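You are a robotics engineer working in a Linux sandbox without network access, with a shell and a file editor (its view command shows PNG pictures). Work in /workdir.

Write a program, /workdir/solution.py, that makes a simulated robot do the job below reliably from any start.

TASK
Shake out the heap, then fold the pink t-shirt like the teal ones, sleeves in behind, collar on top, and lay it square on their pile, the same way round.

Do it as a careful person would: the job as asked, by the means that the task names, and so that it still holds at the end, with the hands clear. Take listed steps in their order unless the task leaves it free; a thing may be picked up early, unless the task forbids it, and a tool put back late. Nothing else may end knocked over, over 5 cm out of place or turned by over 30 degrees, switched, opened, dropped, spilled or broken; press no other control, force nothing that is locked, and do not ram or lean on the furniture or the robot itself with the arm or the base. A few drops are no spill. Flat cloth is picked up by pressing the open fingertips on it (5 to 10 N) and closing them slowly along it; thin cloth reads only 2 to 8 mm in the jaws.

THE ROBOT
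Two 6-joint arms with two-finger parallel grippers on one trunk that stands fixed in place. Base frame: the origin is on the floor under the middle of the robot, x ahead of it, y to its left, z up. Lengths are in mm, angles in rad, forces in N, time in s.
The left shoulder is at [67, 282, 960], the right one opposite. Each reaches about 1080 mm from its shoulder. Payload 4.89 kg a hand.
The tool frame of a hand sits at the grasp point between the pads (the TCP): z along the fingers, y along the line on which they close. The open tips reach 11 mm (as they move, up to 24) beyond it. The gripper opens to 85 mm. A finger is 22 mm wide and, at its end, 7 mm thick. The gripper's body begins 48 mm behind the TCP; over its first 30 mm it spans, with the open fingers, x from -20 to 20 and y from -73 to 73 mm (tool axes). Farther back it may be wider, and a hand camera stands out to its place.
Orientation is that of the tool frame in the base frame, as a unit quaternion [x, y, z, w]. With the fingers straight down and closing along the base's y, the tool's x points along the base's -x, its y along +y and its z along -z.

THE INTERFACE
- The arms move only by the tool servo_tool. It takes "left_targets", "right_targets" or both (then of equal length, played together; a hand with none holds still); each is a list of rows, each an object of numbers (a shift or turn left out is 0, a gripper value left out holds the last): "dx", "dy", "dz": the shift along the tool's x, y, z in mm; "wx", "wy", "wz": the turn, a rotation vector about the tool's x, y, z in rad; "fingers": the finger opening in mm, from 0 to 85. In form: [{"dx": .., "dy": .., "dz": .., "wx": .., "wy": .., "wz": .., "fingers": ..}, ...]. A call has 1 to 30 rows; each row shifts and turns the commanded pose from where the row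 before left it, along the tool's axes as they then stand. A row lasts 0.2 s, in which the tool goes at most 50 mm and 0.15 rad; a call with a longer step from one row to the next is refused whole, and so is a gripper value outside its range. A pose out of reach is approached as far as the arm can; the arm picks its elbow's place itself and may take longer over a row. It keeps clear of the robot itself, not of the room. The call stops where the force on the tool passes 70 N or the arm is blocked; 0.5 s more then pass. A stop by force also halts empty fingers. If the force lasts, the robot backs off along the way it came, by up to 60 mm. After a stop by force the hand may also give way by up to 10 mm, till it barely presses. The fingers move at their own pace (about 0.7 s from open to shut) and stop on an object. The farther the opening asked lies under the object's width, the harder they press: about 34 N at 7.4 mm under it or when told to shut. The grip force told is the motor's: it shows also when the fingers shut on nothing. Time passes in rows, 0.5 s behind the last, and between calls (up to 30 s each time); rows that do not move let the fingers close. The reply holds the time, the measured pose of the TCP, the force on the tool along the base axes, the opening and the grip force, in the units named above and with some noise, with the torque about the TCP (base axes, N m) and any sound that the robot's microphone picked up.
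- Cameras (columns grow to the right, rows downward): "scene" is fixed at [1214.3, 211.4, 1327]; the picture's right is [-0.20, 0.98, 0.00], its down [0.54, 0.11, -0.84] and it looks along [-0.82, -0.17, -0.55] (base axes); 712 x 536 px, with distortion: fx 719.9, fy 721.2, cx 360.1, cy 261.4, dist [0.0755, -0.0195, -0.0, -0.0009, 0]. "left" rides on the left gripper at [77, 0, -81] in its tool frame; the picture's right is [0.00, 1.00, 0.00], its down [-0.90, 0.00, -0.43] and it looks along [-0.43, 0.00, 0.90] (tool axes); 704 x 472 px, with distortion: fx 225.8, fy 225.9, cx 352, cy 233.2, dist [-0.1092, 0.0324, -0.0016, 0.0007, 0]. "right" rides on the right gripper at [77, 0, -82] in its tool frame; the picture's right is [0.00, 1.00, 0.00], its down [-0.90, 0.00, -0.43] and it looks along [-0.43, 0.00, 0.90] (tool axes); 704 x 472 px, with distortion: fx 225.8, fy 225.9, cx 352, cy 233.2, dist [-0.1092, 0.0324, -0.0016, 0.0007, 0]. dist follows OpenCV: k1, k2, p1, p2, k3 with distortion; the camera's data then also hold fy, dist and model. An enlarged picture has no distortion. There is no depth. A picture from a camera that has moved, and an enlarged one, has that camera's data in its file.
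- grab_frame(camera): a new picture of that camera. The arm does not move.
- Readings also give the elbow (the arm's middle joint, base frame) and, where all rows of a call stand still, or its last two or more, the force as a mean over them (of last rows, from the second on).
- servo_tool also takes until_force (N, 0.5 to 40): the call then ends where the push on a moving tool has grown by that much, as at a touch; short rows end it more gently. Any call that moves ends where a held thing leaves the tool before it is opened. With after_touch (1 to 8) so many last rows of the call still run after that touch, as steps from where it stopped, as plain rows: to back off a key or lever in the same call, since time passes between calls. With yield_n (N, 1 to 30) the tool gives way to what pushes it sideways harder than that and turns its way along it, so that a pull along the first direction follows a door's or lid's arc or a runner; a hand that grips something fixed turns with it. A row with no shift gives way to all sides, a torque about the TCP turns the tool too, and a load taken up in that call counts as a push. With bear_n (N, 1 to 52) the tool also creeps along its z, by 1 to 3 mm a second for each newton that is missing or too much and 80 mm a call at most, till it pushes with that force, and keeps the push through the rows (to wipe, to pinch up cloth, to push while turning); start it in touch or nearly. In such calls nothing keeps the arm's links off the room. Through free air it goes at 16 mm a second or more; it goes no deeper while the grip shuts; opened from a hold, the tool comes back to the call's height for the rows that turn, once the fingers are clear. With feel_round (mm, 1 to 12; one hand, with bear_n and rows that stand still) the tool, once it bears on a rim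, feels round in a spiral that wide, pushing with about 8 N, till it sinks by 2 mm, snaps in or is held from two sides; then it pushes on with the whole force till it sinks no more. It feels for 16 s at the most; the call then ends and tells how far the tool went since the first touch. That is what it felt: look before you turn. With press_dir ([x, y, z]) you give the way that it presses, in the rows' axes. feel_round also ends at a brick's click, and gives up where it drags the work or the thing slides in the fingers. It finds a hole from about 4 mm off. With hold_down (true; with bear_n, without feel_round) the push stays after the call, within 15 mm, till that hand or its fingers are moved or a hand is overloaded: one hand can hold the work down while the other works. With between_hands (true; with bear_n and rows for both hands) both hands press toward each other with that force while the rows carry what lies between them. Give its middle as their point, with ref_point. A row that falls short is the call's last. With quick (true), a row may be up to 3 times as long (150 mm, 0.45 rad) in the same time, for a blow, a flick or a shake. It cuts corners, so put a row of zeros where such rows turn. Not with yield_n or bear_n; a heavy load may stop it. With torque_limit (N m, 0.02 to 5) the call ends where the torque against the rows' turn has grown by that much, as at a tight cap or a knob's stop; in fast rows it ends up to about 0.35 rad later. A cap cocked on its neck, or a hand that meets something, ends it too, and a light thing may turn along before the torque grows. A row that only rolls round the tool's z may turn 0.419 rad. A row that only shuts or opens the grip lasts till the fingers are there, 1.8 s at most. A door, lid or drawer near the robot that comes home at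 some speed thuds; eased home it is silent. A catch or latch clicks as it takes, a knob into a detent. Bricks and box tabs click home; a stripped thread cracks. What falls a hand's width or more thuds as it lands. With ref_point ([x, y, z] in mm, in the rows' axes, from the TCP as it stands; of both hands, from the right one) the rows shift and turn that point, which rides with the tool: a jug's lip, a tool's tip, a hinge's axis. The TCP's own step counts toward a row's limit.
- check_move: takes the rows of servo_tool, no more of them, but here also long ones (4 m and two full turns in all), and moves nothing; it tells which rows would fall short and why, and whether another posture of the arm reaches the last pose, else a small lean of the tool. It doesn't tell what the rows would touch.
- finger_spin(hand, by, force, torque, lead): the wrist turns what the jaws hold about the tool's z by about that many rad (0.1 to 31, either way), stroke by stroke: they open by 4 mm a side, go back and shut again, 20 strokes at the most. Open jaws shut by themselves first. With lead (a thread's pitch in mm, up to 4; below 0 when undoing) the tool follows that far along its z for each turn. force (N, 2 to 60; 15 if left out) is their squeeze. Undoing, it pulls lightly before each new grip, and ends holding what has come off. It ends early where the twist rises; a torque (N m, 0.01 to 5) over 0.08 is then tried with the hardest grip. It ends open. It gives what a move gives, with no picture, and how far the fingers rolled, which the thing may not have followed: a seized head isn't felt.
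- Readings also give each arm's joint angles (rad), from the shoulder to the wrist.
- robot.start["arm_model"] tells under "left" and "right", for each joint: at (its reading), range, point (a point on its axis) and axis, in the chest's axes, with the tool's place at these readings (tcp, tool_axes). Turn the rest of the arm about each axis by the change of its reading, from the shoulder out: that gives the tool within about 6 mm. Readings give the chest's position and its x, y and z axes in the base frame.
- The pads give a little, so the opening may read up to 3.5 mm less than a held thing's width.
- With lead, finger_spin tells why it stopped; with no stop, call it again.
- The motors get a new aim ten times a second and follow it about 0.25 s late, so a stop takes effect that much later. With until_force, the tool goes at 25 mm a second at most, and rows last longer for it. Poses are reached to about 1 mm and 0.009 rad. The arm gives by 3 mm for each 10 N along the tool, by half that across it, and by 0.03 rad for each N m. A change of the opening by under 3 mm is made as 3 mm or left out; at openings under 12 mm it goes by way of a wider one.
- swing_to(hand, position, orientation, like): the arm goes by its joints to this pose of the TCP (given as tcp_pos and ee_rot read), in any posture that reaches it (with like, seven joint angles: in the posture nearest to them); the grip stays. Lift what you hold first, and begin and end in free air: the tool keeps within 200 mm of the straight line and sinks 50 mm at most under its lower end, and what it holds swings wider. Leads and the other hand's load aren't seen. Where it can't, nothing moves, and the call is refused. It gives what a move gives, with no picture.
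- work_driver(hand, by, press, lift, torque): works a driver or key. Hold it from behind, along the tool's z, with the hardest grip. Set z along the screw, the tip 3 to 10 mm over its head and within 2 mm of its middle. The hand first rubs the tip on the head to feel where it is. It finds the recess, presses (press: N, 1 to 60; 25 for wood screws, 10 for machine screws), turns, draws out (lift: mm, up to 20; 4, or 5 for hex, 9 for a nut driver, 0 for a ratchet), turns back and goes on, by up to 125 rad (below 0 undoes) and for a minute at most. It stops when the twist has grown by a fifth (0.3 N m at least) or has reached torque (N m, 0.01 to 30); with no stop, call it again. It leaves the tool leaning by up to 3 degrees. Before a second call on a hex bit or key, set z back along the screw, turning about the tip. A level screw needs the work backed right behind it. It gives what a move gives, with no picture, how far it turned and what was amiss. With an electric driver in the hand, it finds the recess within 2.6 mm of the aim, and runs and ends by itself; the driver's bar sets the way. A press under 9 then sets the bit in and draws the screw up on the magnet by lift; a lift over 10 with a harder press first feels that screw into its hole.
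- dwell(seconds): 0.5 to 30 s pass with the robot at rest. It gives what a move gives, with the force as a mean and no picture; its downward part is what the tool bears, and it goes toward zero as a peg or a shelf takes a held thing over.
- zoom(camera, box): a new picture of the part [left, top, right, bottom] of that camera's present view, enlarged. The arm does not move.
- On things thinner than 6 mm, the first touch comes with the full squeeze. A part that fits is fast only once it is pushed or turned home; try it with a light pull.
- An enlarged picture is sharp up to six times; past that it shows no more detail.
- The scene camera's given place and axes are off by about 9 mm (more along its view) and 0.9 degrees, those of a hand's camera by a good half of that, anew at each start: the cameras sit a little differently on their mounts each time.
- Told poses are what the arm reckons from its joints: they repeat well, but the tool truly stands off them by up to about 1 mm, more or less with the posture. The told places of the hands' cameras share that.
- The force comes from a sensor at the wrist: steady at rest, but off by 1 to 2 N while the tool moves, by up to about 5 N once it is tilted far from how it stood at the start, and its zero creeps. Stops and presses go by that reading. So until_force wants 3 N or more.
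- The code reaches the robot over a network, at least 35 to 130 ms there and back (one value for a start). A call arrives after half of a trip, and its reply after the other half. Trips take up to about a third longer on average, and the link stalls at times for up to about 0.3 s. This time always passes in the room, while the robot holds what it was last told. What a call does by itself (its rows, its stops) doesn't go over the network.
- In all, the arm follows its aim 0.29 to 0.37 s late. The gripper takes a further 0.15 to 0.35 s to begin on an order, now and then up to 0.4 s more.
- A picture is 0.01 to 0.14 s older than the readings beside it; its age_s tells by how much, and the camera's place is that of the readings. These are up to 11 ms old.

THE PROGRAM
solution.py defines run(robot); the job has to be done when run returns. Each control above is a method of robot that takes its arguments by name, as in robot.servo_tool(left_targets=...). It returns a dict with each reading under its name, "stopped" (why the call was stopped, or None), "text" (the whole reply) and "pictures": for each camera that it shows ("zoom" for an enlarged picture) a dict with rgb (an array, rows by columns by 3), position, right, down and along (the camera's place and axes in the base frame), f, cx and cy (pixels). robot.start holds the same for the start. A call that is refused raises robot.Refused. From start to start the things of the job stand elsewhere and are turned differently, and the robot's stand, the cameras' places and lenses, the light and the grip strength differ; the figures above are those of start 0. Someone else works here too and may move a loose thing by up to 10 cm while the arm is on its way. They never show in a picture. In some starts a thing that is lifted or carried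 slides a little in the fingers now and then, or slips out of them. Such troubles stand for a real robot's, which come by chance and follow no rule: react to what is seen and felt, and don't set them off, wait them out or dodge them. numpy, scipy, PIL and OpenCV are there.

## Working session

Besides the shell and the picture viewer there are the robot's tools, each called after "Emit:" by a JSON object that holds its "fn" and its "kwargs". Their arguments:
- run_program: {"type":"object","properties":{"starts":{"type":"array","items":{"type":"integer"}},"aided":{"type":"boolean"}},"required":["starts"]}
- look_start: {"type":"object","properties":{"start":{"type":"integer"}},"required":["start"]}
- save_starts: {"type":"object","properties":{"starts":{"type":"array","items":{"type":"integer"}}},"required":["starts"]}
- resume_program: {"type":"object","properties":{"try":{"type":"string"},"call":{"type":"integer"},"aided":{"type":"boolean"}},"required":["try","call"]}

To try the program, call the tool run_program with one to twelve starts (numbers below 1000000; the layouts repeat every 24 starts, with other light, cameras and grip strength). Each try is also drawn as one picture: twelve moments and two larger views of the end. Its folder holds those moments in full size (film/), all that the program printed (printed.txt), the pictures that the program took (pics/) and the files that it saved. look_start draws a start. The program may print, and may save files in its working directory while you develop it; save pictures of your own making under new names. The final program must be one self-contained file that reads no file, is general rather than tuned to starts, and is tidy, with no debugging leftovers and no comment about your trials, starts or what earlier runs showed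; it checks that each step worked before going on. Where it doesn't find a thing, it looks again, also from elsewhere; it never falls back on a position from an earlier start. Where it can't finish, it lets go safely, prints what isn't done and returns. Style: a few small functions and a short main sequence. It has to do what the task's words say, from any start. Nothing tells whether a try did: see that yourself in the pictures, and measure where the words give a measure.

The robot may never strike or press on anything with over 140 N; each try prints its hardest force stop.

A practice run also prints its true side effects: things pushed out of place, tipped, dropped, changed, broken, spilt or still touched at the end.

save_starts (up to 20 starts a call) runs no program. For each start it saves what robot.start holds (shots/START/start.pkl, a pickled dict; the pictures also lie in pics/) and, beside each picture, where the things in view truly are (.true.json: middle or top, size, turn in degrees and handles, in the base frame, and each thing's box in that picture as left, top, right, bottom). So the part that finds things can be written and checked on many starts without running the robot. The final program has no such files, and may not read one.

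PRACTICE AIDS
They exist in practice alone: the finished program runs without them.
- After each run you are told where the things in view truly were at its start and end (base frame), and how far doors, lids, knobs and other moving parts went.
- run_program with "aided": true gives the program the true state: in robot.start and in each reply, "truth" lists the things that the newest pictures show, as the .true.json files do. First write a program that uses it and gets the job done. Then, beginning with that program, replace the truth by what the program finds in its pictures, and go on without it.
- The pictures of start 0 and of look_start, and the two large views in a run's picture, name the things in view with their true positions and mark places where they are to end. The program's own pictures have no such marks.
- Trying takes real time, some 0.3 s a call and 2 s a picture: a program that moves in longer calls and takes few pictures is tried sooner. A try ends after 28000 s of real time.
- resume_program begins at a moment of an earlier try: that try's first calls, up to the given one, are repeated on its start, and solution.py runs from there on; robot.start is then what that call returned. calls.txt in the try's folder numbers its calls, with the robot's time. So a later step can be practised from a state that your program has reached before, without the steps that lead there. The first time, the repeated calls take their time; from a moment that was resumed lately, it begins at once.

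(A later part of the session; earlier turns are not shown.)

```bash
cd /workdir; wc -l src/*; cat src/a_core.py src/b_plan.py
```

```text
  218 src/a_core.py
  106 src/b_plan.py
  115 src/c_see.py
  345 src/d_job.py
  385 src/e_steps.py
   64 src/z_dbg.py
 1233 total
"""Shakes out the pink T-shirt, folds it like the teal ones and lays it on their pile.

Lengths are in mm and angles in rad, in the robot's base frame.
"""
import contextlib
import heapq
import itertools

import cv2
import numpy as np
from scipy import ndimage
from scipy.spatial.transform import Rotation

HANDS = ("left", "right")
OTHER = {"left": "right", "right": "left"}
SIDES = (1, -1)                             # left and right
UP = np.array([0.0, 0.0, 1.0])

UPPER_ARM, FOREARM, WRIST_SIDE, WRIST_AHEAD, TOOL = 425.0, 392.0, 134.0, 100.0, 242.0
TIP = 24.5                                  # shut fingertips beyond the TCP
CAMERA = np.array([77.0, 0.0, -81.0])       # in the tool frame
VIEW = [150, 0, 550, 290]                   # the part of a hand's picture that the fingers leave free

HOVER = 130.0                               # empty hands travel this high over the table
HOLDING = 0.35                              # least opening with cloth in the jaws
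LENGTH, BODY, SLEEVE = 395.0, 150.0, 235.0  # room that the open shirt needs: length and half widths
BOARD = 44.0                                # room left round the pile for its board


class Trouble(Exception):
    """A step did not work."""


class OutOfReach(Trouble):
    """The cloth cannot be taken where it lies."""


# ---------------------------------------------------------------- geometry

def norm(v):
    return np.linalg.norm(v, axis=-1)


def unit(v):
    return np.asarray(v, float) / np.maximum(norm(v), 1e-9)[..., None]


def heading(angle):
    return np.stack([np.cos(angle), np.sin(angle)], -1)


def bearing(v):
    return np.arctan2(v[..., 1], v[..., 0])


def across(v):
    """The level direction a quarter turn to the left of v."""
    return np.stack([-v[..., 1], v[..., 0]], -1)


def wrap(angle):
    return (angle + np.pi) % (2 * np.pi) - np.pi


def midway(values):
    return (values.min(0) + values.max(0)) / 2


class Frame:
    """Level coordinates: along a bearing from an origin, and aside to its left."""

    def __init__(self, origin, angle):
        self.origin, self.angle = np.asarray(origin, float), float(angle)
        self.axes = np.array([heading(angle), across(heading(angle))])

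    def at(self, along, aside=0.0):
        return self.origin + np.stack(np.broadcast_arrays(along, aside), -1) @ self.axes

    def of(self, points):
        return (points - self.origin) @ self.axes.T


# ---------------------------------------------------------------- arms

def tool_axes(pose):
    """A pose is the place of the shut fingertips, a yaw, and a level vector by which the fingers lean."""
    pose = np.asarray(pose, float)
    flat = pose.reshape(-1, 6)
    lean = Rotation.from_rotvec(np.c_[flat[:, 5], -flat[:, 4], np.zeros(len(flat))])
    turn = lean * Rotation.from_rotvec(np.outer(flat[:, 3], UP))
    return (turn.as_matrix() * [-1, 1, -1]).reshape(*pose.shape[:-1], 3, 3)


def moved(pose, level=(0, 0), up=0.0, lean=(0, 0)):
    return pose + np.r_[level, up, 0, lean]


class Arm:
    """Where an arm's links are at a pose, with the elbow up."""

    def __init__(self, start, hand):
        self.base = np.add(start["chest position"], start["arm_model"][hand]["point"][0])
        self.inward = -np.sign(self.base[1])

    def distance(self, point):
        return norm(point[..., :2] - self.base[:2])

    def azimuth(self, point):
        side = np.arcsin(WRIST_SIDE / np.maximum(self.distance(point), WRIST_SIDE))
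        return bearing(point[..., :2] - self.base[:2]) - self.inward * side

    def upright(self, place, height):
        return np.r_[place, height, self.azimuth(place), 0, 0]

    def swing(self, a, b, count):
        """Poses from a to b, round the arm's base."""
        poses = np.linspace(a, b, count)
        offsets = np.array([a[:2], b[:2]]) - self.base[:2]
        radii, angles = np.linspace(*norm(offsets), count), np.linspace(*bearing(offsets), count)
        poses[:, :2] = self.base[:2] + radii[:, None] * heading(angles)
        return poses

    def links(self, pose):
        """Returns the room to the nearest limit of the joints (mm) and spheres (x, y, z, r) round the links."""
        axes = tool_axes(pose)
        fingers = axes[..., 2]
        tcp = pose[..., :3] - TIP * fingers
        wrist = tcp - TOOL * fingers
        azimuth = self.azimuth(wrist)
        out = np.stack([np.cos(azimuth), np.sin(azimuth), 0 * azimuth], -1)
        pitch = np.cross(UP, out)
        side, ahead = self.inward * pitch, unit(np.cross(fingers, pitch))
        knuckle = wrist - WRIST_AHEAD * ahead
        span = knuckle - WRIST_SIDE * side - self.base
        cosine = (UPPER_ARM ** 2 + norm(span) ** 2 - FOREARM ** 2) / (2 * UPPER_ARM * norm(span))
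        rise = np.arctan2(span[..., 2], (span * out).sum(-1)) + np.arccos(np.clip(cosine, -1, 1))
        elbow = self.base + UPPER_ARM * (np.cos(rise)[..., None] * out + np.sin(rise)[..., None] * UP)
        roll = np.arctan2((axes[..., 1] * ahead).sum(-1), -(axes[..., 0] * ahead).sum(-1))
        room = np.min([UPPER_ARM + FOREARM - 12 - norm(span), (span * out).sum(-1) - 170,
                       200 * (2.95 - np.abs(roll)), 200 * (3.3 - np.abs(pose[..., 3] - azimuth))], axis=0)
        jaws, body = axes[..., 1], tcp - 65 * fingers
        parts = [(self.base + WRIST_SIDE * side, elbow + WRIST_SIDE * side, 5, 65),
                 (elbow, self.base + span, 6, 52),
                 (knuckle - 70 * side, knuckle - 15 * ahead, 2, 50),
                 (wrist + 10 * ahead, tcp - 110 * fingers, 4, 48),
                 (wrist - 25 * fingers, tcp + axes @ CAMERA, 2, np.array([48, 30])),
                 (body - 42 * jaws, body + 42 * jaws, 2, 28)]
        spheres = [np.concatenate([a + t * (b - a), np.full(a.shape[:-1] + (1,), r)], -1)
                   for a, b, n, radii in parts for t, r in zip(np.linspace(0, 1, n), np.broadcast_to(radii, n))]
        return room, np.stack(spheres, -2)


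def gap(a, b):
    """Least distance between two sets of spheres."""
    p, q = a[..., :3], b[..., :3]
    squares = (p * p).sum(-1)[..., :, None] + (q * q).sum(-1)[..., None, :] - 2 * p @ q.swapaxes(-1, -2)
    return (np.sqrt(np.abs(squares)) - a[..., :, None, 3] - b[..., None, :, 3]).min((-1, -2))


class Rig:
    """Moves the hands through poses in the base frame and keeps the newest readings."""

    def __init__(self, robot):
        self.robot, self.reading = robot, robot.start
        self.arm = {hand: Arm(robot.start, hand) for hand in HANDS}
        self.pose = {hand: self.measured(hand) for hand in HANDS}

    def measured(self, hand):
        axes = Rotation.from_quat(self.reading[hand + "_ee_rot"]).as_matrix()
        tcp, fingers = np.array(self.reading[hand + "_tcp_pos"]), axes[:, 2]
        pose = np.r_[tcp + TIP * fingers, 0.0, unit(fingers[:2]) * np.arccos(np.clip(-fingers[2], -1, 1))]
        upright = tool_axes(pose).T @ axes
        azimuth = self.arm[hand].azimuth(tcp - TOOL * fingers)
        pose[3] = azimuth + wrap(-np.arctan2(upright[1, 0], upright[0, 0]) - azimuth)
        return pose

    def holds(self, hand):
        return self.reading[hand + "_gripper_width"] >= HOLDING

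    def push(self, hand):
        return self.reading[hand + "_ft_force"][2]

    def paths(self, ways, step, turn=0.14):
        """Equally many poses for each hand, from where it is through its waypoints, in short enough steps."""
        ways = {hand: np.vstack([self.pose[hand], way]) for hand, way in ways.items()}
        legs = np.array([np.diff(way, axis=0) for way in ways.values()])
        rows = np.maximum((norm(legs[..., :3]) + TIP * norm(legs[..., 4:])) / step, norm(legs[..., 3:]) / turn)
        counts = np.ceil(rows.max(0) + 1e-6).astype(int)
        return {hand: np.vstack([np.linspace(a, b, n + 1)[1:] for a, b, n in zip(way, way[1:], counts)])
                for hand, way in ways.items()}

    def play(self, paths, fingers=None, **options):
        """Plays equally long lists of poses, one row each. Tells whether the hands got to their ends."""
        rows = {}
        for hand, path in paths.items():
            poses = np.vstack([self.pose[hand], path])
            axes = tool_axes(poses)
            shift = np.einsum("nij,ni->nj", axes[:-1], np.diff(poses[:, :3] - TIP * axes[..., 2], axis=0))
            turn = Rotation.from_matrix(axes[:-1].transpose(0, 2, 1) @ axes[1:]).as_rotvec()
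            grip = {} if fingers is None else {"fingers": float(fingers)}
            rows[hand] = [dict(zip(("dx", "dy", "dz", "wx", "wy", "wz"), row), **grip)
                          for row in np.c_[shift, turn].tolist()]
        for first in range(0, len(path), 30):
            targets = {hand + "_targets": rows[hand][first:first + 30] for hand in rows}
            self.reading = self.robot.servo_tool(**targets, **options)
            aims = {hand: np.array(path[first:first + 30][-1]) for hand, path in paths.items()}
            now = {hand: self.measured(hand) for hand in paths}
            if self.reading["stopped"] or any(norm(now[hand][:3] - aims[hand][:3]) > 12 for hand in paths):
                self.pose.update(now)
                return False
            self.pose.update(aims)
        return True

    def go(self, ways, step=45.0, **options):
        return self.play(self.paths(ways, step), **options)

    def dash(self, ways, **options):
        return self.play(self.paths(ways, 140.0, 0.42), quick=True, **options)


# ---------------------------------------------------------------- choosing postures and routes

TILTS = [(0, 0)] + [(tilt, side) for tilt in (0.2, 0.4, 0.6, 0.8, 1.0) for side in range(12)]
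LEANS = np.array([tilt * heading(side * np.pi / 6) for tilt, side in TILTS])     # ahead and left of the yaw
LEVEL = np.array([side % 6 == 0 and tilt < 0.9 for tilt, side in TILTS])         # both fingertips equally high
BENDS = np.square(LEANS[:, None] - LEANS).sum(-1)
OUT_OF_REACH = 100.0                                                             # cost of a way that can't be gone


def shortfall(margin):
    """Cost of a margin in mm: none from 30 mm on, prohibitive under zero."""
    return np.square(np.maximum(30 - margin, 0) / 30) + np.where(margin < 0, OUT_OF_REACH, 0)


def cheapest(costs):
    """The run of leans, one for each stop, with the least cost. The lean stays while a hand picks up or lets go."""
    total, back = costs[0], []
    for index, cost in enumerate(costs[1:], 1):
        options = total + (2 if 2 < index < len(costs) - 1 else 1e4) * BENDS
        back.append(options.argmin(1))
        total = options.min(1) + cost
    run = [total.argmin()]
    for choice in back[::-1]:
        run.append(choice[run[-1]])
    return total.min(), np.array(run[::-1])


class Way:
    """One hand's stops (x, y, z, yaw) with every lean that it might take at them.

    They are: above the cloth, on it open, on it shut, those of the carry, and above the last of these.
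    """

    def __init__(self, arm, stops, floor, penalty):
        ahead = heading(stops[:, 3:])
        leans = LEANS[:, :1] * ahead + LEANS[:, 1:] * across(ahead)
        self.arm, self.poses = arm, np.concatenate([stops[:, None].repeat(len(LEANS), 1), leans], -1)
        room, self.spheres = arm.links(self.poses)
        clearance = (self.spheres[..., 2] - self.spheres[..., 3] - floor(self.spheres[..., :2])).min(-1)
        self.costs = 0.6 * np.square(LEANS).sum(-1) + shortfall(room) + shortfall(2 * clearance - 10)
        self.costs[1] = np.where(LEVEL, self.costs[1] + penalty, np.inf)
        self.cost, self.run = cheapest(self.costs)

    def chosen(self, values, run):
        return values[np.arange(len(values)), run]

    def beside(self, other, other_run):
        """The cost of both ways and this one's leans, given the other's."""
        distance = gap(self.spheres, other.chosen(other.spheres, other_run)[:, None])
        cost, run = cheapest(self.costs + shortfall(distance))
        return cost + other.chosen(other.costs, other_run).sum(), run


def postures(ways):
    """The cost and the poses of the best of the ways that are offered for one hand or for each of two."""
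    best = np.inf, ()
    for choice in sorted(itertools.product(*ways), key=lambda choice: sum(way.cost for way in choice))[:8]:
        cost, runs = sum(way.cost for way in choice), [way.run for way in choice]
        if cost >= best[0]:
            break
        if len(choice) == 2:
            for turn in (0, 1, 0):
                cost, runs[turn] = choice[turn].beside(choice[1 - turn], runs[1 - turn])
        poses = [way.chosen(way.poses, run) for way, run in zip(choice, runs)]
        rooms, spheres = zip(*(way.arm.links(np.linspace(own[:-1], own[1:], 5)) for way, own in zip(choice, poses)))
        cost += shortfall(8 + min(np.min(rooms), gap(*spheres).min() if len(choice) == 2 else np.inf))
        if cost < best[0]:
            best = cost, poses
    return best


def detours(arm, pose):
    """Poses drawn back, swung outward or raised from a given one."""
    offset = pose[:2] - arm.base[:2]
    for back, outward, up in ((220, 0, 40), (0, 0.4, 0), (250, 0.6, 120), (60, 0, 220)):
        place = arm.base[:2] + max(norm(offset) - back, 430) * heading(bearing(offset) - arm.inward * outward)
        upright = arm.upright(place, pose[2] + up)
        upright[3] += np.clip(pose[3] - arm.azimuth(pose), -2.4, 2.4)
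        yield upright if back else np.r_[upright[:4], Frame((0, 0), -arm.inward * outward).at(*pose[4:])]


def route(arms, starts, goals, margin):
    """The quickest list of poses for both hands by which they get to their goals and keep clear of each other."""
    nodes = [np.array([starts[hand], goals[hand], *detours(arms[hand], starts[hand]),
                       *detours(arms[hand], goals[hand])]) for hand in HANDS]
    rows = [np.maximum(norm(n[:, None, :3] - n[:, :3]) / 130, norm(n[:, None, 3:] - n[:, 3:]) / 0.4) for n in nodes]
    links = [arms[hand].links(np.array([[arms[hand].swing(a, b, 25) for b in own] for a in own]))
             for hand, own in zip(HANDS, nodes)]
    (left_room, left), (right_room, right) = links
    least_gap = min(margin, *(gap(left[i, i, 0], right[i, i, 0]) - 2 for i in (0, 1)))
    usable = [room.min(-1) > min(0, room[0, 0, 0], room[1, 1, 0]) - 4 for room in (left_room, right_room)]
    queue, done = [(0.0, 0.0, [(0, 0)])], set()
    while queue:
        _, cost, steps = heapq.heappop(queue)
        (i, j), (before_i, before_j) = steps[-1], steps[-2:][0]
        if (i, j) in done or gap(left[before_i, i], right[before_j, j]).min() < least_gap:
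            continue
        if (i, j) == (1, 1):
            return [{"left": nodes[0][i], "right": nodes[1][j]} for i, j in steps]
        done.add((i, j))
        for k, m in itertools.product(np.flatnonzero(usable[0][i]), np.flatnonzero(usable[1][j])):
            total = cost + 2 + max(rows[0][i, k], rows[1][j, m]) + 0.2 * (rows[0][i, k] + rows[1][j, m])
            heapq.heappush(queue, (total + max(rows[0][k, 1], rows[1][m, 1]), total, steps + [(k, m)]))
    raise Trouble("the arms find no way round each other")
```

```bash
cd /workdir; cat src/c_see.py src/d_job.py
```

```text
# ---------------------------------------------------------------- seeing

def project(picture, points):
    """Pixel columns and rows of points in the base frame; -1 for those far out of view."""
    offset = np.asarray(points, np.float32) - np.float32(picture["position"])
    depth = np.maximum(offset @ np.float32(picture["along"]), 1e-3)
    x, y = (np.clip(offset @ np.float32(picture[axis]) / depth, -3, 3) for axis in ("right", "down"))
    k1, k2, p1, p2, k3 = (float(k) for k in picture.get("dist", np.zeros(5)))
    r2 = x * x + y * y
    gain = 1 + r2 * (k1 + r2 * (k2 + r2 * k3))
    column = picture["cx"] + picture["f"] * (x * gain + 2 * p1 * x * y + p2 * (r2 + 2 * x * x))
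    row = picture["cy"] + picture.get("fy", picture["f"]) * (y * gain + 2 * p2 * x * y + p1 * (r2 + 2 * y * y))
    return np.where(r2 < 6, column, -1).astype(np.float32), np.where(r2 < 6, row, -1).astype(np.float32)


class TopView:
    """A picture redrawn as seen from straight above on a level plane, with masks of its colours."""

    def __init__(self, picture, middle, height, half=360.0, cell=1.5):
        self.origin, self.cell = np.asarray(middle, float) - half, cell
        steps = np.arange(0, 2 * half, cell)
        self.places = np.stack(np.meshgrid(steps, steps), -1) + self.origin
        points = np.concatenate([self.places, np.full(self.places.shape[:2] + (1,), height)], -1)
        rgb = cv2.remap(np.ascontiguousarray(picture["rgb"]), *project(picture, points), cv2.INTER_LINEAR)
        self.seen = rgb.any(-1)
        smooth = cv2.GaussianBlur(rgb, (0, 0), 0.8).astype(np.float32)
        self.hsv = cv2.cvtColor(smooth, cv2.COLOR_RGB2HSV)
        woody = self.coloured(10, 50, 0.15, 70)
        if woody.mean() > 0.005:            # the table top tells the light's colour and strength
            smooth *= np.float32([180, 142, 114]) / np.median(smooth[woody], axis=0)
            self.hsv = cv2.cvtColor(smooth, cv2.COLOR_RGB2HSV)
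        self.masks = {"wood": self.coloured(10, 50, 0.18, 80), "teal": self.coloured(165, 212, 0.3, 50),
                      "pink": self.coloured(290, 340, 0.3, 25) | self.coloured(290, 346, 0.3, 165)}

    def coloured(self, low, high, least_saturation, least_value):
        hue, saturation, value = cv2.split(self.hsv)
        return (hue > low) & (hue < high) & (saturation > least_saturation) & (value > least_value)

    def confine(self, inside):
        """Given how far each cell lies inside the table's rim: any pink counts there, beyond it only a bright one."""
        self.masks["pink"] = ((inside > 15) & self.coloured(290, 355, 0.3, 25)
                              | (inside > -70) & self.coloured(290, 343, 0.3, 150))

    def disc(self, radius):
        return cv2.getStructuringElement(cv2.MORPH_ELLIPSE, (2 * int(radius / self.cell) + 1,) * 2)

    def shrunk(self, mask, by):
        return cv2.erode(mask.astype(np.uint8), self.disc(by), borderValue=0) > 0

    def blob(self, mask, grain=4.0):
        """The largest patch of a mask, without specks and holes."""
        labels, count = ndimage.label(cv2.morphologyEx(mask.astype(np.uint8), cv2.MORPH_OPEN, self.disc(grain)))
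        if not count:
            return mask & False
        return ndimage.binary_fill_holes(labels == 1 + np.argmax(np.bincount(labels.ravel())[1:]))

    def outline(self, mask):
        contours = cv2.findContours(mask.astype(np.uint8), cv2.RETR_EXTERNAL, cv2.CHAIN_APPROX_NONE)[0]
        return max(contours, key=len)[:, 0] * self.cell + self.origin


class Patch:
    """The largest thing of one colour in a view."""

    def __init__(self, view, colour, where=True):
        mask = view.blob(view.masks[colour] & where)
        self.points, self.area = view.places[mask], mask.sum() * view.cell ** 2
        if self.area < 5000:
            raise Trouble(f"nothing {colour} is in view")
        self.middle, self.outline = self.points.mean(0), view.outline(mask)
        self.whole = not (mask & ~view.shrunk(view.seen, 5)).any()
        self.print = view.places[view.shrunk(mask, 8) & view.shrunk(~view.masks[colour], 2)]
        self.shows_print = len(self.print) * view.cell ** 2 > 200

    def extent(self, angle):
        """The frame in the middle of the rectangle round it at a given bearing, and its half sides."""
        frame = Frame((0, 0), angle)
        local = frame.of(self.outline)
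        return Frame(frame.at(*midway(local)), angle), np.ptp(local, axis=0) / 2

    def box(self, near):
        """The least rectangle round it at about a given bearing."""
        return min(map(self.extent, near + np.radians(np.arange(-45, 45, 0.5))), key=lambda box: box[1].prod())

    def folded_box(self):
        """The rectangle round a folded shirt, heading away from the collar.

        The print runs across the chest, and the sloping shoulders leave the collar's end emptier than the fold's.
        """
        if not self.shows_print:
            raise Trouble("no print shows on the folded shirt")
        frame, half = self.extent(bearing(np.linalg.eigh(np.cov(self.print.T))[1][:, 0]))
        along = frame.of(self.points)[:, 0]
        turned = (along < 25 - half[0]).sum() > (along > half[0] - 25).sum()
        return Frame(frame.origin, frame.angle + np.pi * turned), half


def sighting(pictures):
    """The level at which the pictures agree best on the pink and the teal, and where these are at that level."""
    best = 0.6, None
    for level in range(550, 1000, 15):
        views = [TopView(picture, (750, 100), level, half=850, cell=9) for picture in pictures]
        seen, score, places = sum(view.seen * 1 for view in views), 0.0, []
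        for colour in ("pink", "teal"):
            votes = sum(view.masks[colour] * 1 for view in views)
            mask = views[0].blob(votes >= 2, 18)
            if mask.sum() * views[0].cell ** 2 > 8000:
                places.append(np.average(views[0].places[mask], axis=0, weights=votes[mask]))
                near = norm(views[0].places - places[-1]) < 300
                score += (votes * (votes - 1))[mask].sum() / (votes * (seen - 1))[near].sum()
        if len(places) == 2 and score > best[0]:
            best = score, (level, *places)
    return best[1]


# ---------------------------------------------------------------- the work place

class Job:
    """What is known of the table, the pile and the shirt, and the moves by which it is found out."""

    def __init__(self, robot):
        self.robot, self.rig = robot, Rig(robot)
        self.table = min(pose[2] for pose in self.rig.pose.values()) - 300      # until it is seen and felt
        self.rim = None                     # corners of the table top
        self.pile = self.pile_half = self.pile_top = None
        self.shirt = None                   # where it was last seen or put
        self.eye = self.scene = None        # the hand that looked last, and what the fixed camera showed then
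        self.alarmed = False
        self.camera_shift = {}

    def on_table(self, points):
        """How far points lie inside the table's rim."""
        inward = across(unit(np.roll(self.rim, -1, 0) - self.rim))
        return (points @ inward.T - (self.rim * inward).sum(-1)).min(-1)

    def off_board(self, points):
        return (np.abs(self.pile.of(points)) - self.pile_half).max(-1) - BOARD

    def clear(self, points):
        return np.minimum(self.on_table(points), self.off_board(points))

    def reach(self, points):
        """How far points lie from the nearer arm's base."""
        return np.min([arm.distance(points) for arm in self.rig.arm.values()], axis=0)

    def floor(self, points):
        return np.where(self.off_board(points) < 0, self.pile_top, self.table)

    def aside(self, hand, poses, place):
        """A pose for the other hand that keeps it away from this one's poses and from the work at a place."""
        busy = np.vstack(self.rig.arm[hand].links(np.array(poses))[1])
        work = np.array([[*place, self.table + 100, 290]])
        arm = self.rig.arm[OTHER[hand]]
        rests = [arm.base[:2] + 430 * heading(-arm.inward * outward) for outward in (-0.3, 0, 0.3, 0.6, 0.9)]
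        options = np.array([self.rig.pose[OTHER[hand]]] + [arm.upright(rest, self.table + 320) for rest in rests])
        spheres = arm.links(options)[1]
        return options[np.argmax(4 * np.minimum(gap(spheres, busy), 50) + np.minimum(gap(spheres[:, 11:], work), 50))]

    def travel(self, goals, fingers):
        for margin in (10, 40):
            steps = route(self.rig.arm, self.rig.pose, goals, margin)
            ways = {hand: [] for hand in HANDS}
            for a, b in zip(steps, steps[1:]):
                rows = max(max(norm(b[hand][:3] - a[hand][:3]) / 115, norm(b[hand][3:] - a[hand][3:]) / 0.4)
                           for hand in HANDS)
                for hand in HANDS:
                    ways[hand].extend(self.rig.arm[hand].swing(a[hand], b[hand], 2 + int(rows)))
            if self.rig.dash({hand: way[1:] for hand, way in ways.items()}, fingers=fingers):
                return
        raise Trouble("a hand did not get to its place")

    def send(self, hand, pose, place, fingers=70):
        self.travel({hand: pose, OTHER[hand]: self.aside(hand, [pose], place)}, fingers)

    def picture(self, hand, wide=False):
        if wide:
            picture = self.robot.grab_frame(camera=hand)["pictures"][hand]
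        else:
            picture = self.robot.zoom(camera=hand, box=VIEW)["pictures"]["zoom"]
        shift = tool_axes(self.rig.pose[hand])[:, :2] @ self.camera_shift.get(hand, np.zeros(2))
        return {**picture, "position": picture["position"] - shift}

    def search(self, pictures):
        """The rough level and places of the shirt and the pile; the hands look round until both are found."""
        for swing in (0.0, 0.6, -0.6):
            angles = {hand: swing + 0.2 * self.rig.arm[hand].inward for hand in HANDS}
            self.travel({hand: np.r_[self.rig.arm[hand].base[:2] + 450 * heading(angle), self.table + 480, angle, 0, 0]
                         for hand, angle in angles.items()}, 85)
            pictures = pictures + [self.picture(hand, wide=True) for hand in HANDS]
            if found := sighting(pictures):
                return found
        raise Trouble("the shirt and the pile were not both found")

    def calibrate(self, hand, place, colour):
        """Finds how a hand's camera sits: seen from one spot, a thing must not move as the hand turns."""
        arm, middles, turns = self.rig.arm[hand], [], []
        for _ in range(6):
            outward = place - arm.base[:2]
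            spot = arm.base[:2] + unit(outward) * np.clip(norm(outward), 430, 660)
            yaw = bearing(outward) + (-1.3 if middles else 1.3)
            self.send(hand, np.r_[spot + CAMERA[0] * heading(yaw), self.table + 435, yaw, 0, 0], place)
            view = TopView(self.picture(hand), place, self.table + 20)
            patch = Patch(view, colour, norm(view.places - place) < 280)
            if not patch.whole:
                place, middles, turns = patch.middle, [], []
                continue
            middles.append(patch.middle)
            turns.append(tool_axes(self.rig.pose[hand])[:2, :2])
            if len(middles) == 2:
                self.camera_shift[hand] = np.linalg.solve(turns[0] - turns[1], middles[0] - middles[1])
                return view, np.mean(middles, axis=0)
        raise Trouble(f"the {hand} camera gets no whole view")

    def feel(self, hand, place, start):
        """The height of what lies at a place, felt from a given height downward."""
        pose = self.rig.arm[hand].upright(place, self.table + HOVER + 20)
        self.send(hand, pose, place, fingers=0)
        self.rig.go({hand: [np.r_[pose[:2], start, pose[3:]]]})
        free = self.rig.push(hand)
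        if self.rig.go({hand: [moved(self.rig.pose[hand], up=-200)]}, step=10, until_force=4):
            raise Trouble("nothing was felt under the hand")
        for _ in range(4):                  # a soft thing has given way
            if self.rig.push(hand) - free > 2.3:
                self.rig.go({hand: [moved(self.rig.pose[hand], up=4)]})
        height = self.rig.pose[hand][2]
        self.rig.dash({hand: [pose]})
        return height

    def viewpoint(self, place):
        """The hand and the pose that give the steepest view of a place."""
        def options():
            for hand, tilt in itertools.product(self.camera_shift, (0, 0.12, 0.24, 0.36, 0.48, -0.12, -0.24)):
                arm = self.rig.arm[hand]
                yaw = bearing(place - arm.base[:2])
                pose = np.r_[0, 0, 0, yaw, tilt * heading(yaw)]
                camera = np.r_[place - 520 * np.sin(tilt + 0.14) * heading(yaw), self.table + 520 * np.cos(tilt)]
                pose[:3] = camera - tool_axes(pose) @ (CAMERA - TIP * UP)
                away = norm(pose[:2] - self.rig.pose[hand][:2])
                yield shortfall(arm.links(pose)[0]) + 3 * abs(tilt) + away / 1500, hand, pose
        return min(options(), key=lambda option: option[0])[1:]

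    def look(self, place, colour, height):
        """The whole of the pink or teal thing that is expected at a place, its outline taken at a given height."""
        for _ in range(3):
            self.eye, pose = self.viewpoint(place)
            self.send(self.eye, pose, place)
            view = TopView(self.picture(self.eye), place, height)
            if self.rim is not None:
                view.confine(self.on_table(view.places))
            try:
                patch = Patch(view, colour)
            except Trouble:
                place = self.search([])[1 + (colour == "teal")]
                continue
            if patch.whole and np.abs(patch.outline - place).max() < 350:
                return patch
            place = patch.middle
        raise Trouble(f"no whole view of the {colour} cloth")

    def look_at_shirt(self, thickness=2.0):
        patch = self.look(self.shirt, "pink", self.table + thickness)
        self.shirt, self.scene = midway(patch.outline), self.glance()
        return patch

    def glance(self):
        return TopView(self.robot.grab_frame(camera="scene")["pictures"]["scene"], midway(self.rim), self.table, 600, 3)

    def disturbed(self):
        """Tells whether the fixed camera shows the shirt elsewhere than at the last look, but never twice in a row."""
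        before, now = self.scene, self.glance()
        changed = before.masks["wood"] & now.masks["pink"] | before.masks["pink"] & now.masks["wood"]
        bright = np.minimum(before.hsv[..., 2], now.hsv[..., 2]) > 120          # the arms mirror both colours dimly
        area = now.shrunk(changed & bright & (self.on_table(now.places) > 0), 6).sum() * now.cell ** 2
        self.alarmed = area > 900 and not self.alarmed
        return self.alarmed

    def look_at_pile(self, place):
        self.pile, self.pile_half = self.look(place, "teal", self.pile_top - 14).folded_box()

    def table_in_view(self):
        """Points on the outline of the table top round the hand that looked last."""
        picture = self.picture(self.eye, wide=True)
        view = TopView(picture, picture["position"][:2], self.table, half=600, cell=3)
        near = norm(view.places - picture["position"][:2]) < 590
        return view.outline(view.blob(np.any(list(view.masks.values()), axis=0) & near, 15))

    def explore(self):
        level, self.shirt, pile = self.search(list(self.robot.start["pictures"].values()))
        self.table = level - 20
        hand = min(HANDS, key=lambda hand: self.rig.arm[hand].distance(pile))
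        view, pile = self.calibrate(hand, pile, "teal")
        self.pile_top = self.feel(hand, pile, self.table + HOVER)
        bare = view.places[view.shrunk(view.masks["wood"], 35) & (norm(view.places - pile) > 220)]
        spot = bare[np.argmin(np.abs(self.rig.arm[hand].distance(bare) - 580) + norm(bare - pile))]
        self.table = self.feel(hand, spot, self.pile_top)
        self.look_at_pile(pile)
        outline = self.table_in_view()
        if self.rig.arm[OTHER[hand]].distance(self.shirt) < 850:
            self.shirt = self.calibrate(OTHER[hand], self.shirt, "pink")[1]
        self.shirt = self.look(self.shirt, "pink", self.table).middle
        self.rim = cv2.convexHull(np.float32(np.vstack([outline, self.table_in_view()])))[:, 0].astype(float)

    def let_go(self):
        """Puts down what is held, opens the hands and lifts them clear."""
        poses = self.rig.pose
        lowered = {hand: [moved(pose, up=min(self.floor(pose[:2]) + 30 - pose[2], 0))] for hand, pose in poses.items()
                   if self.rim is not None and 0 < self.rig.reading[hand + "_gripper_width"] - HOLDING < 15}
        if lowered:
            self.rig.go(lowered)
        self.rig.go({hand: [poses[hand]] for hand in HANDS}, fingers=40)
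        self.rig.go({hand: [moved(pose, up=max(self.table + HOVER + 50 - pose[2], 0))] for hand, pose in poses.items()})


# ---------------------------------------------------------------- pinching and carrying

class Track:
    """The way of a point of the cloth: its places, its heights over the table and the bearings from the edge inward.

    One finger stays on the point while the other sweeps in from beyond the edge, or, crosswise, the fingers close
    on it from both sides, along the edge.
    """

    def __init__(self, places, heights, bearings, crosswise=False):
        self.places, self.heights, self.crosswise = np.asarray(places), heights, crosswise
        self.bearings = np.unwrap(np.broadcast_to(bearings, len(places)))


def arch(start, end, drop):
    """The track that lays a point of the cloth over onto another."""
    shares, rises = np.array([0, 0.15, 0.4, 0.6, 0.88, 1]), np.array([0, 0.23, 0.4, 0.4, 0.21, 0])
    heights = drop * shares + norm(end - start) * rises
    return Track(start + np.outer(shares, end - start), heights, bearing(end - start))


class Move:
    """Cloth pinched up by one hand or two and carried along their tracks."""

    def __init__(self, job, tracks, opening=44, thickness=0.0, twists=(0, 0.35, -0.35)):
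        self.job, self.rig, self.tracks, self.opening, self.thickness = job, job.rig, tracks, opening, thickness
        self.cost, self.ways = np.inf, {}
        for hands in itertools.permutations(HANDS, len(tracks)):
            cost, ways = postures([list(self.offers(hand, track, twists)) for hand, track in zip(hands, tracks)])
            if cost < self.cost:
                self.cost, self.ways = cost, dict(zip(hands, ways))

    def offers(self, hand, track, twists):
        arm = self.rig.arm[hand]
        quarter, sweep = (0, 0) if track.crosswise else (np.pi / 2, self.opening / 2)
        for twist in twists:
            inward = track.bearings + twist * np.linspace(1, 0, len(track.places))
            stops = np.c_[track.places, self.job.table + track.heights, inward + quarter]
            landing = stops[0] - np.r_[sweep * heading(inward[0]), 0, 0]
            stops = np.vstack([landing, landing, stops, stops[-1]])
            stops[[0, -1], 2] = self.job.table + HOVER
            roll = np.mean(stops[:, 3] - arm.azimuth(stops))
            for turn in np.pi * np.arange(-4, 5):
                if abs(roll + turn) < 2.95:
                    yield Way(arm, stops + [0, 0, 0, turn], self.job.floor, 6 * twist ** 2)

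    def possible(self):
        """Tells whether the arms can go their ways and the open fingertips come down beside the board."""
        tips = np.array([way[1, :2] + side * self.opening / 2 * tool_axes(way[1])[:2, 1]
                         for way in self.ways.values() for side in SIDES])
        return self.cost < OUT_OF_REACH and self.job.off_board(tips).min() > -5 and self.job.on_table(tips).min() > -20

    def pinch(self):
        if not self.possible():
            raise OutOfReach("the cloth cannot be taken where it lies")
        goals = {hand: way[0] for hand, way in self.ways.items()}
        if len(goals) == 1:
            (hand, way), = self.ways.items()
            goals[OTHER[hand]] = self.job.aside(hand, way, self.job.shirt)
        self.job.travel(goals, self.opening)
        if self.job.disturbed():
            raise Trouble("the shirt was moved")
        empty = list(self.ways)
        for attempt in range(3):
            self.close(empty, attempt)
            empty = [hand for hand in self.ways if not self.rig.holds(hand)]
            if not empty:
                return
        self.release()
        raise Trouble("the fingers did not catch the cloth")

    def close(self, hands, attempt):
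        """Presses the open fingertips on the cloth and shuts them along it, further in at each attempt."""
        rig, landing, shut = self.rig, {}, {}
        shorter = TIP + 32.4 - np.sqrt(57.15 ** 2 - (self.opening / 2 - 5.3) ** 2)      # open fingers stand back
        for (hand, way), track in zip(self.ways.items(), self.tracks):
            inward = heading(track.bearings[0])
            further, tilt = 6 * attempt * inward, self.thickness / self.opening * inward
            up = self.thickness / 4 + 4 * norm(way[1, 4:]) - 1.3 - attempt
            shut[hand] = moved(way[2], further, up, tilt)
            landing[hand] = moved(way[1], further, up, tilt)
            landing[hand][:3] += shorter * tool_axes(landing[hand])[:, 2]
        if attempt:
            rig.go({hand: [moved(rig.pose[hand], up=12), moved(landing[hand], up=35)] for hand in hands},
                   fingers=self.opening)
        if not rig.go({hand: [moved(landing[hand], up=20)] * 2 for hand in hands}):
            raise Trouble("a hand did not get down to the cloth")
        free = {hand: rig.push(hand) for hand in hands}
        for hand in hands:
            rig.pose[hand][:3] = rig.measured(hand)[:3]
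        rig.go({hand: [moved(landing[hand], up=6), landing[hand]] for hand in hands})
        missing = {hand: max(8 - (rig.push(hand) - free[hand]), 0) for hand in hands}
        if max(missing.values()) > 3:
            for hand in hands:
                landing[hand][2] -= 0.35 * missing[hand]
                shut[hand][2] -= 0.35 * missing[hand]
            rig.go({hand: [landing[hand]] for hand in hands})
        rig.go({hand: [(landing[hand] + shut[hand]) / 2, shut[hand], shut[hand]] for hand in hands}, fingers=0)
        rig.go({hand: [rig.pose[hand]] for hand in hands}, fingers=0)

    def carry(self, first=1, last=None, step=38.0):
        """Follows some rows of the tracks, and cuts a corner where an arm stalls.

        If a hand loses the cloth on the way, it is taken back the way it came.
        """
        paths = self.rig.paths({hand: way[2:-1][first:last] for hand, way in self.ways.items()}, step)
        paths = {hand: np.vstack([self.rig.pose[hand], path]) for hand, path in paths.items()}
        row = 0
        for skip in (1, 3, 5):
            arrived = self.rig.go({hand: path[min(row + skip, len(path) - 1):] for hand, path in paths.items()})
            distances = sum(norm(path[:-1, :3] - self.rig.pose[hand][:3]) for hand, path in paths.items())
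            row = distances.argmin()
            nearly_down = last is None and row > 0.75 * len(distances)
            if not (nearly_down or all(self.rig.holds(hand) for hand in paths)):
                break
            if arrived:
                return
        self.rig.go({hand: np.vstack([paths[hand][:row][::-1], way[first + 1:2:-1], moved(way[2], up=12)])
                     for hand, way in self.ways.items()})
        self.job.let_go()
        raise Trouble("the cloth could not be carried all the way")

    def stretch(self, row, slack):
        """Pulls the hands apart toward a row of the tracks until the cloth is taut, and keeps nearly that span."""
        poses, ways = self.rig.pose, {hand: way[2 + row:] for hand, way in self.ways.items()}
        self.rig.go({hand: way[:1] for hand, way in ways.items()}, step=10, until_force=3)
        apart = ways["left"][0, :2] - ways["right"][0, :2]
        middle = (ways["left"][:, :2] + ways["right"][:, :2]) / 2
        half = (norm(poses["left"][:2] - poses["right"][:2]) - slack) / 2 * unit(apart)
        ways["left"][:, :2], ways["right"][:, :2] = middle + half, middle - half

    def shake(self, row):
        """Swings the hands to and fro between a row of the tracks and the next."""
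        self.rig.dash({hand: way[2 + row + np.array([0, 1, 0, 1, 1])] for hand, way in self.ways.items()})

    def release(self):
        poses = {hand: self.rig.pose[hand] for hand in self.ways}
        self.rig.go({hand: [pose] for hand, pose in poses.items()}, fingers=26)
        self.rig.dash({hand: [moved(pose, up=35), moved(pose, up=max(self.job.table + HOVER - pose[2], 50))]
                       for hand, pose in poses.items()}, fingers=26)

    def do(self):
        self.pinch()
        self.carry()
        self.release()
```

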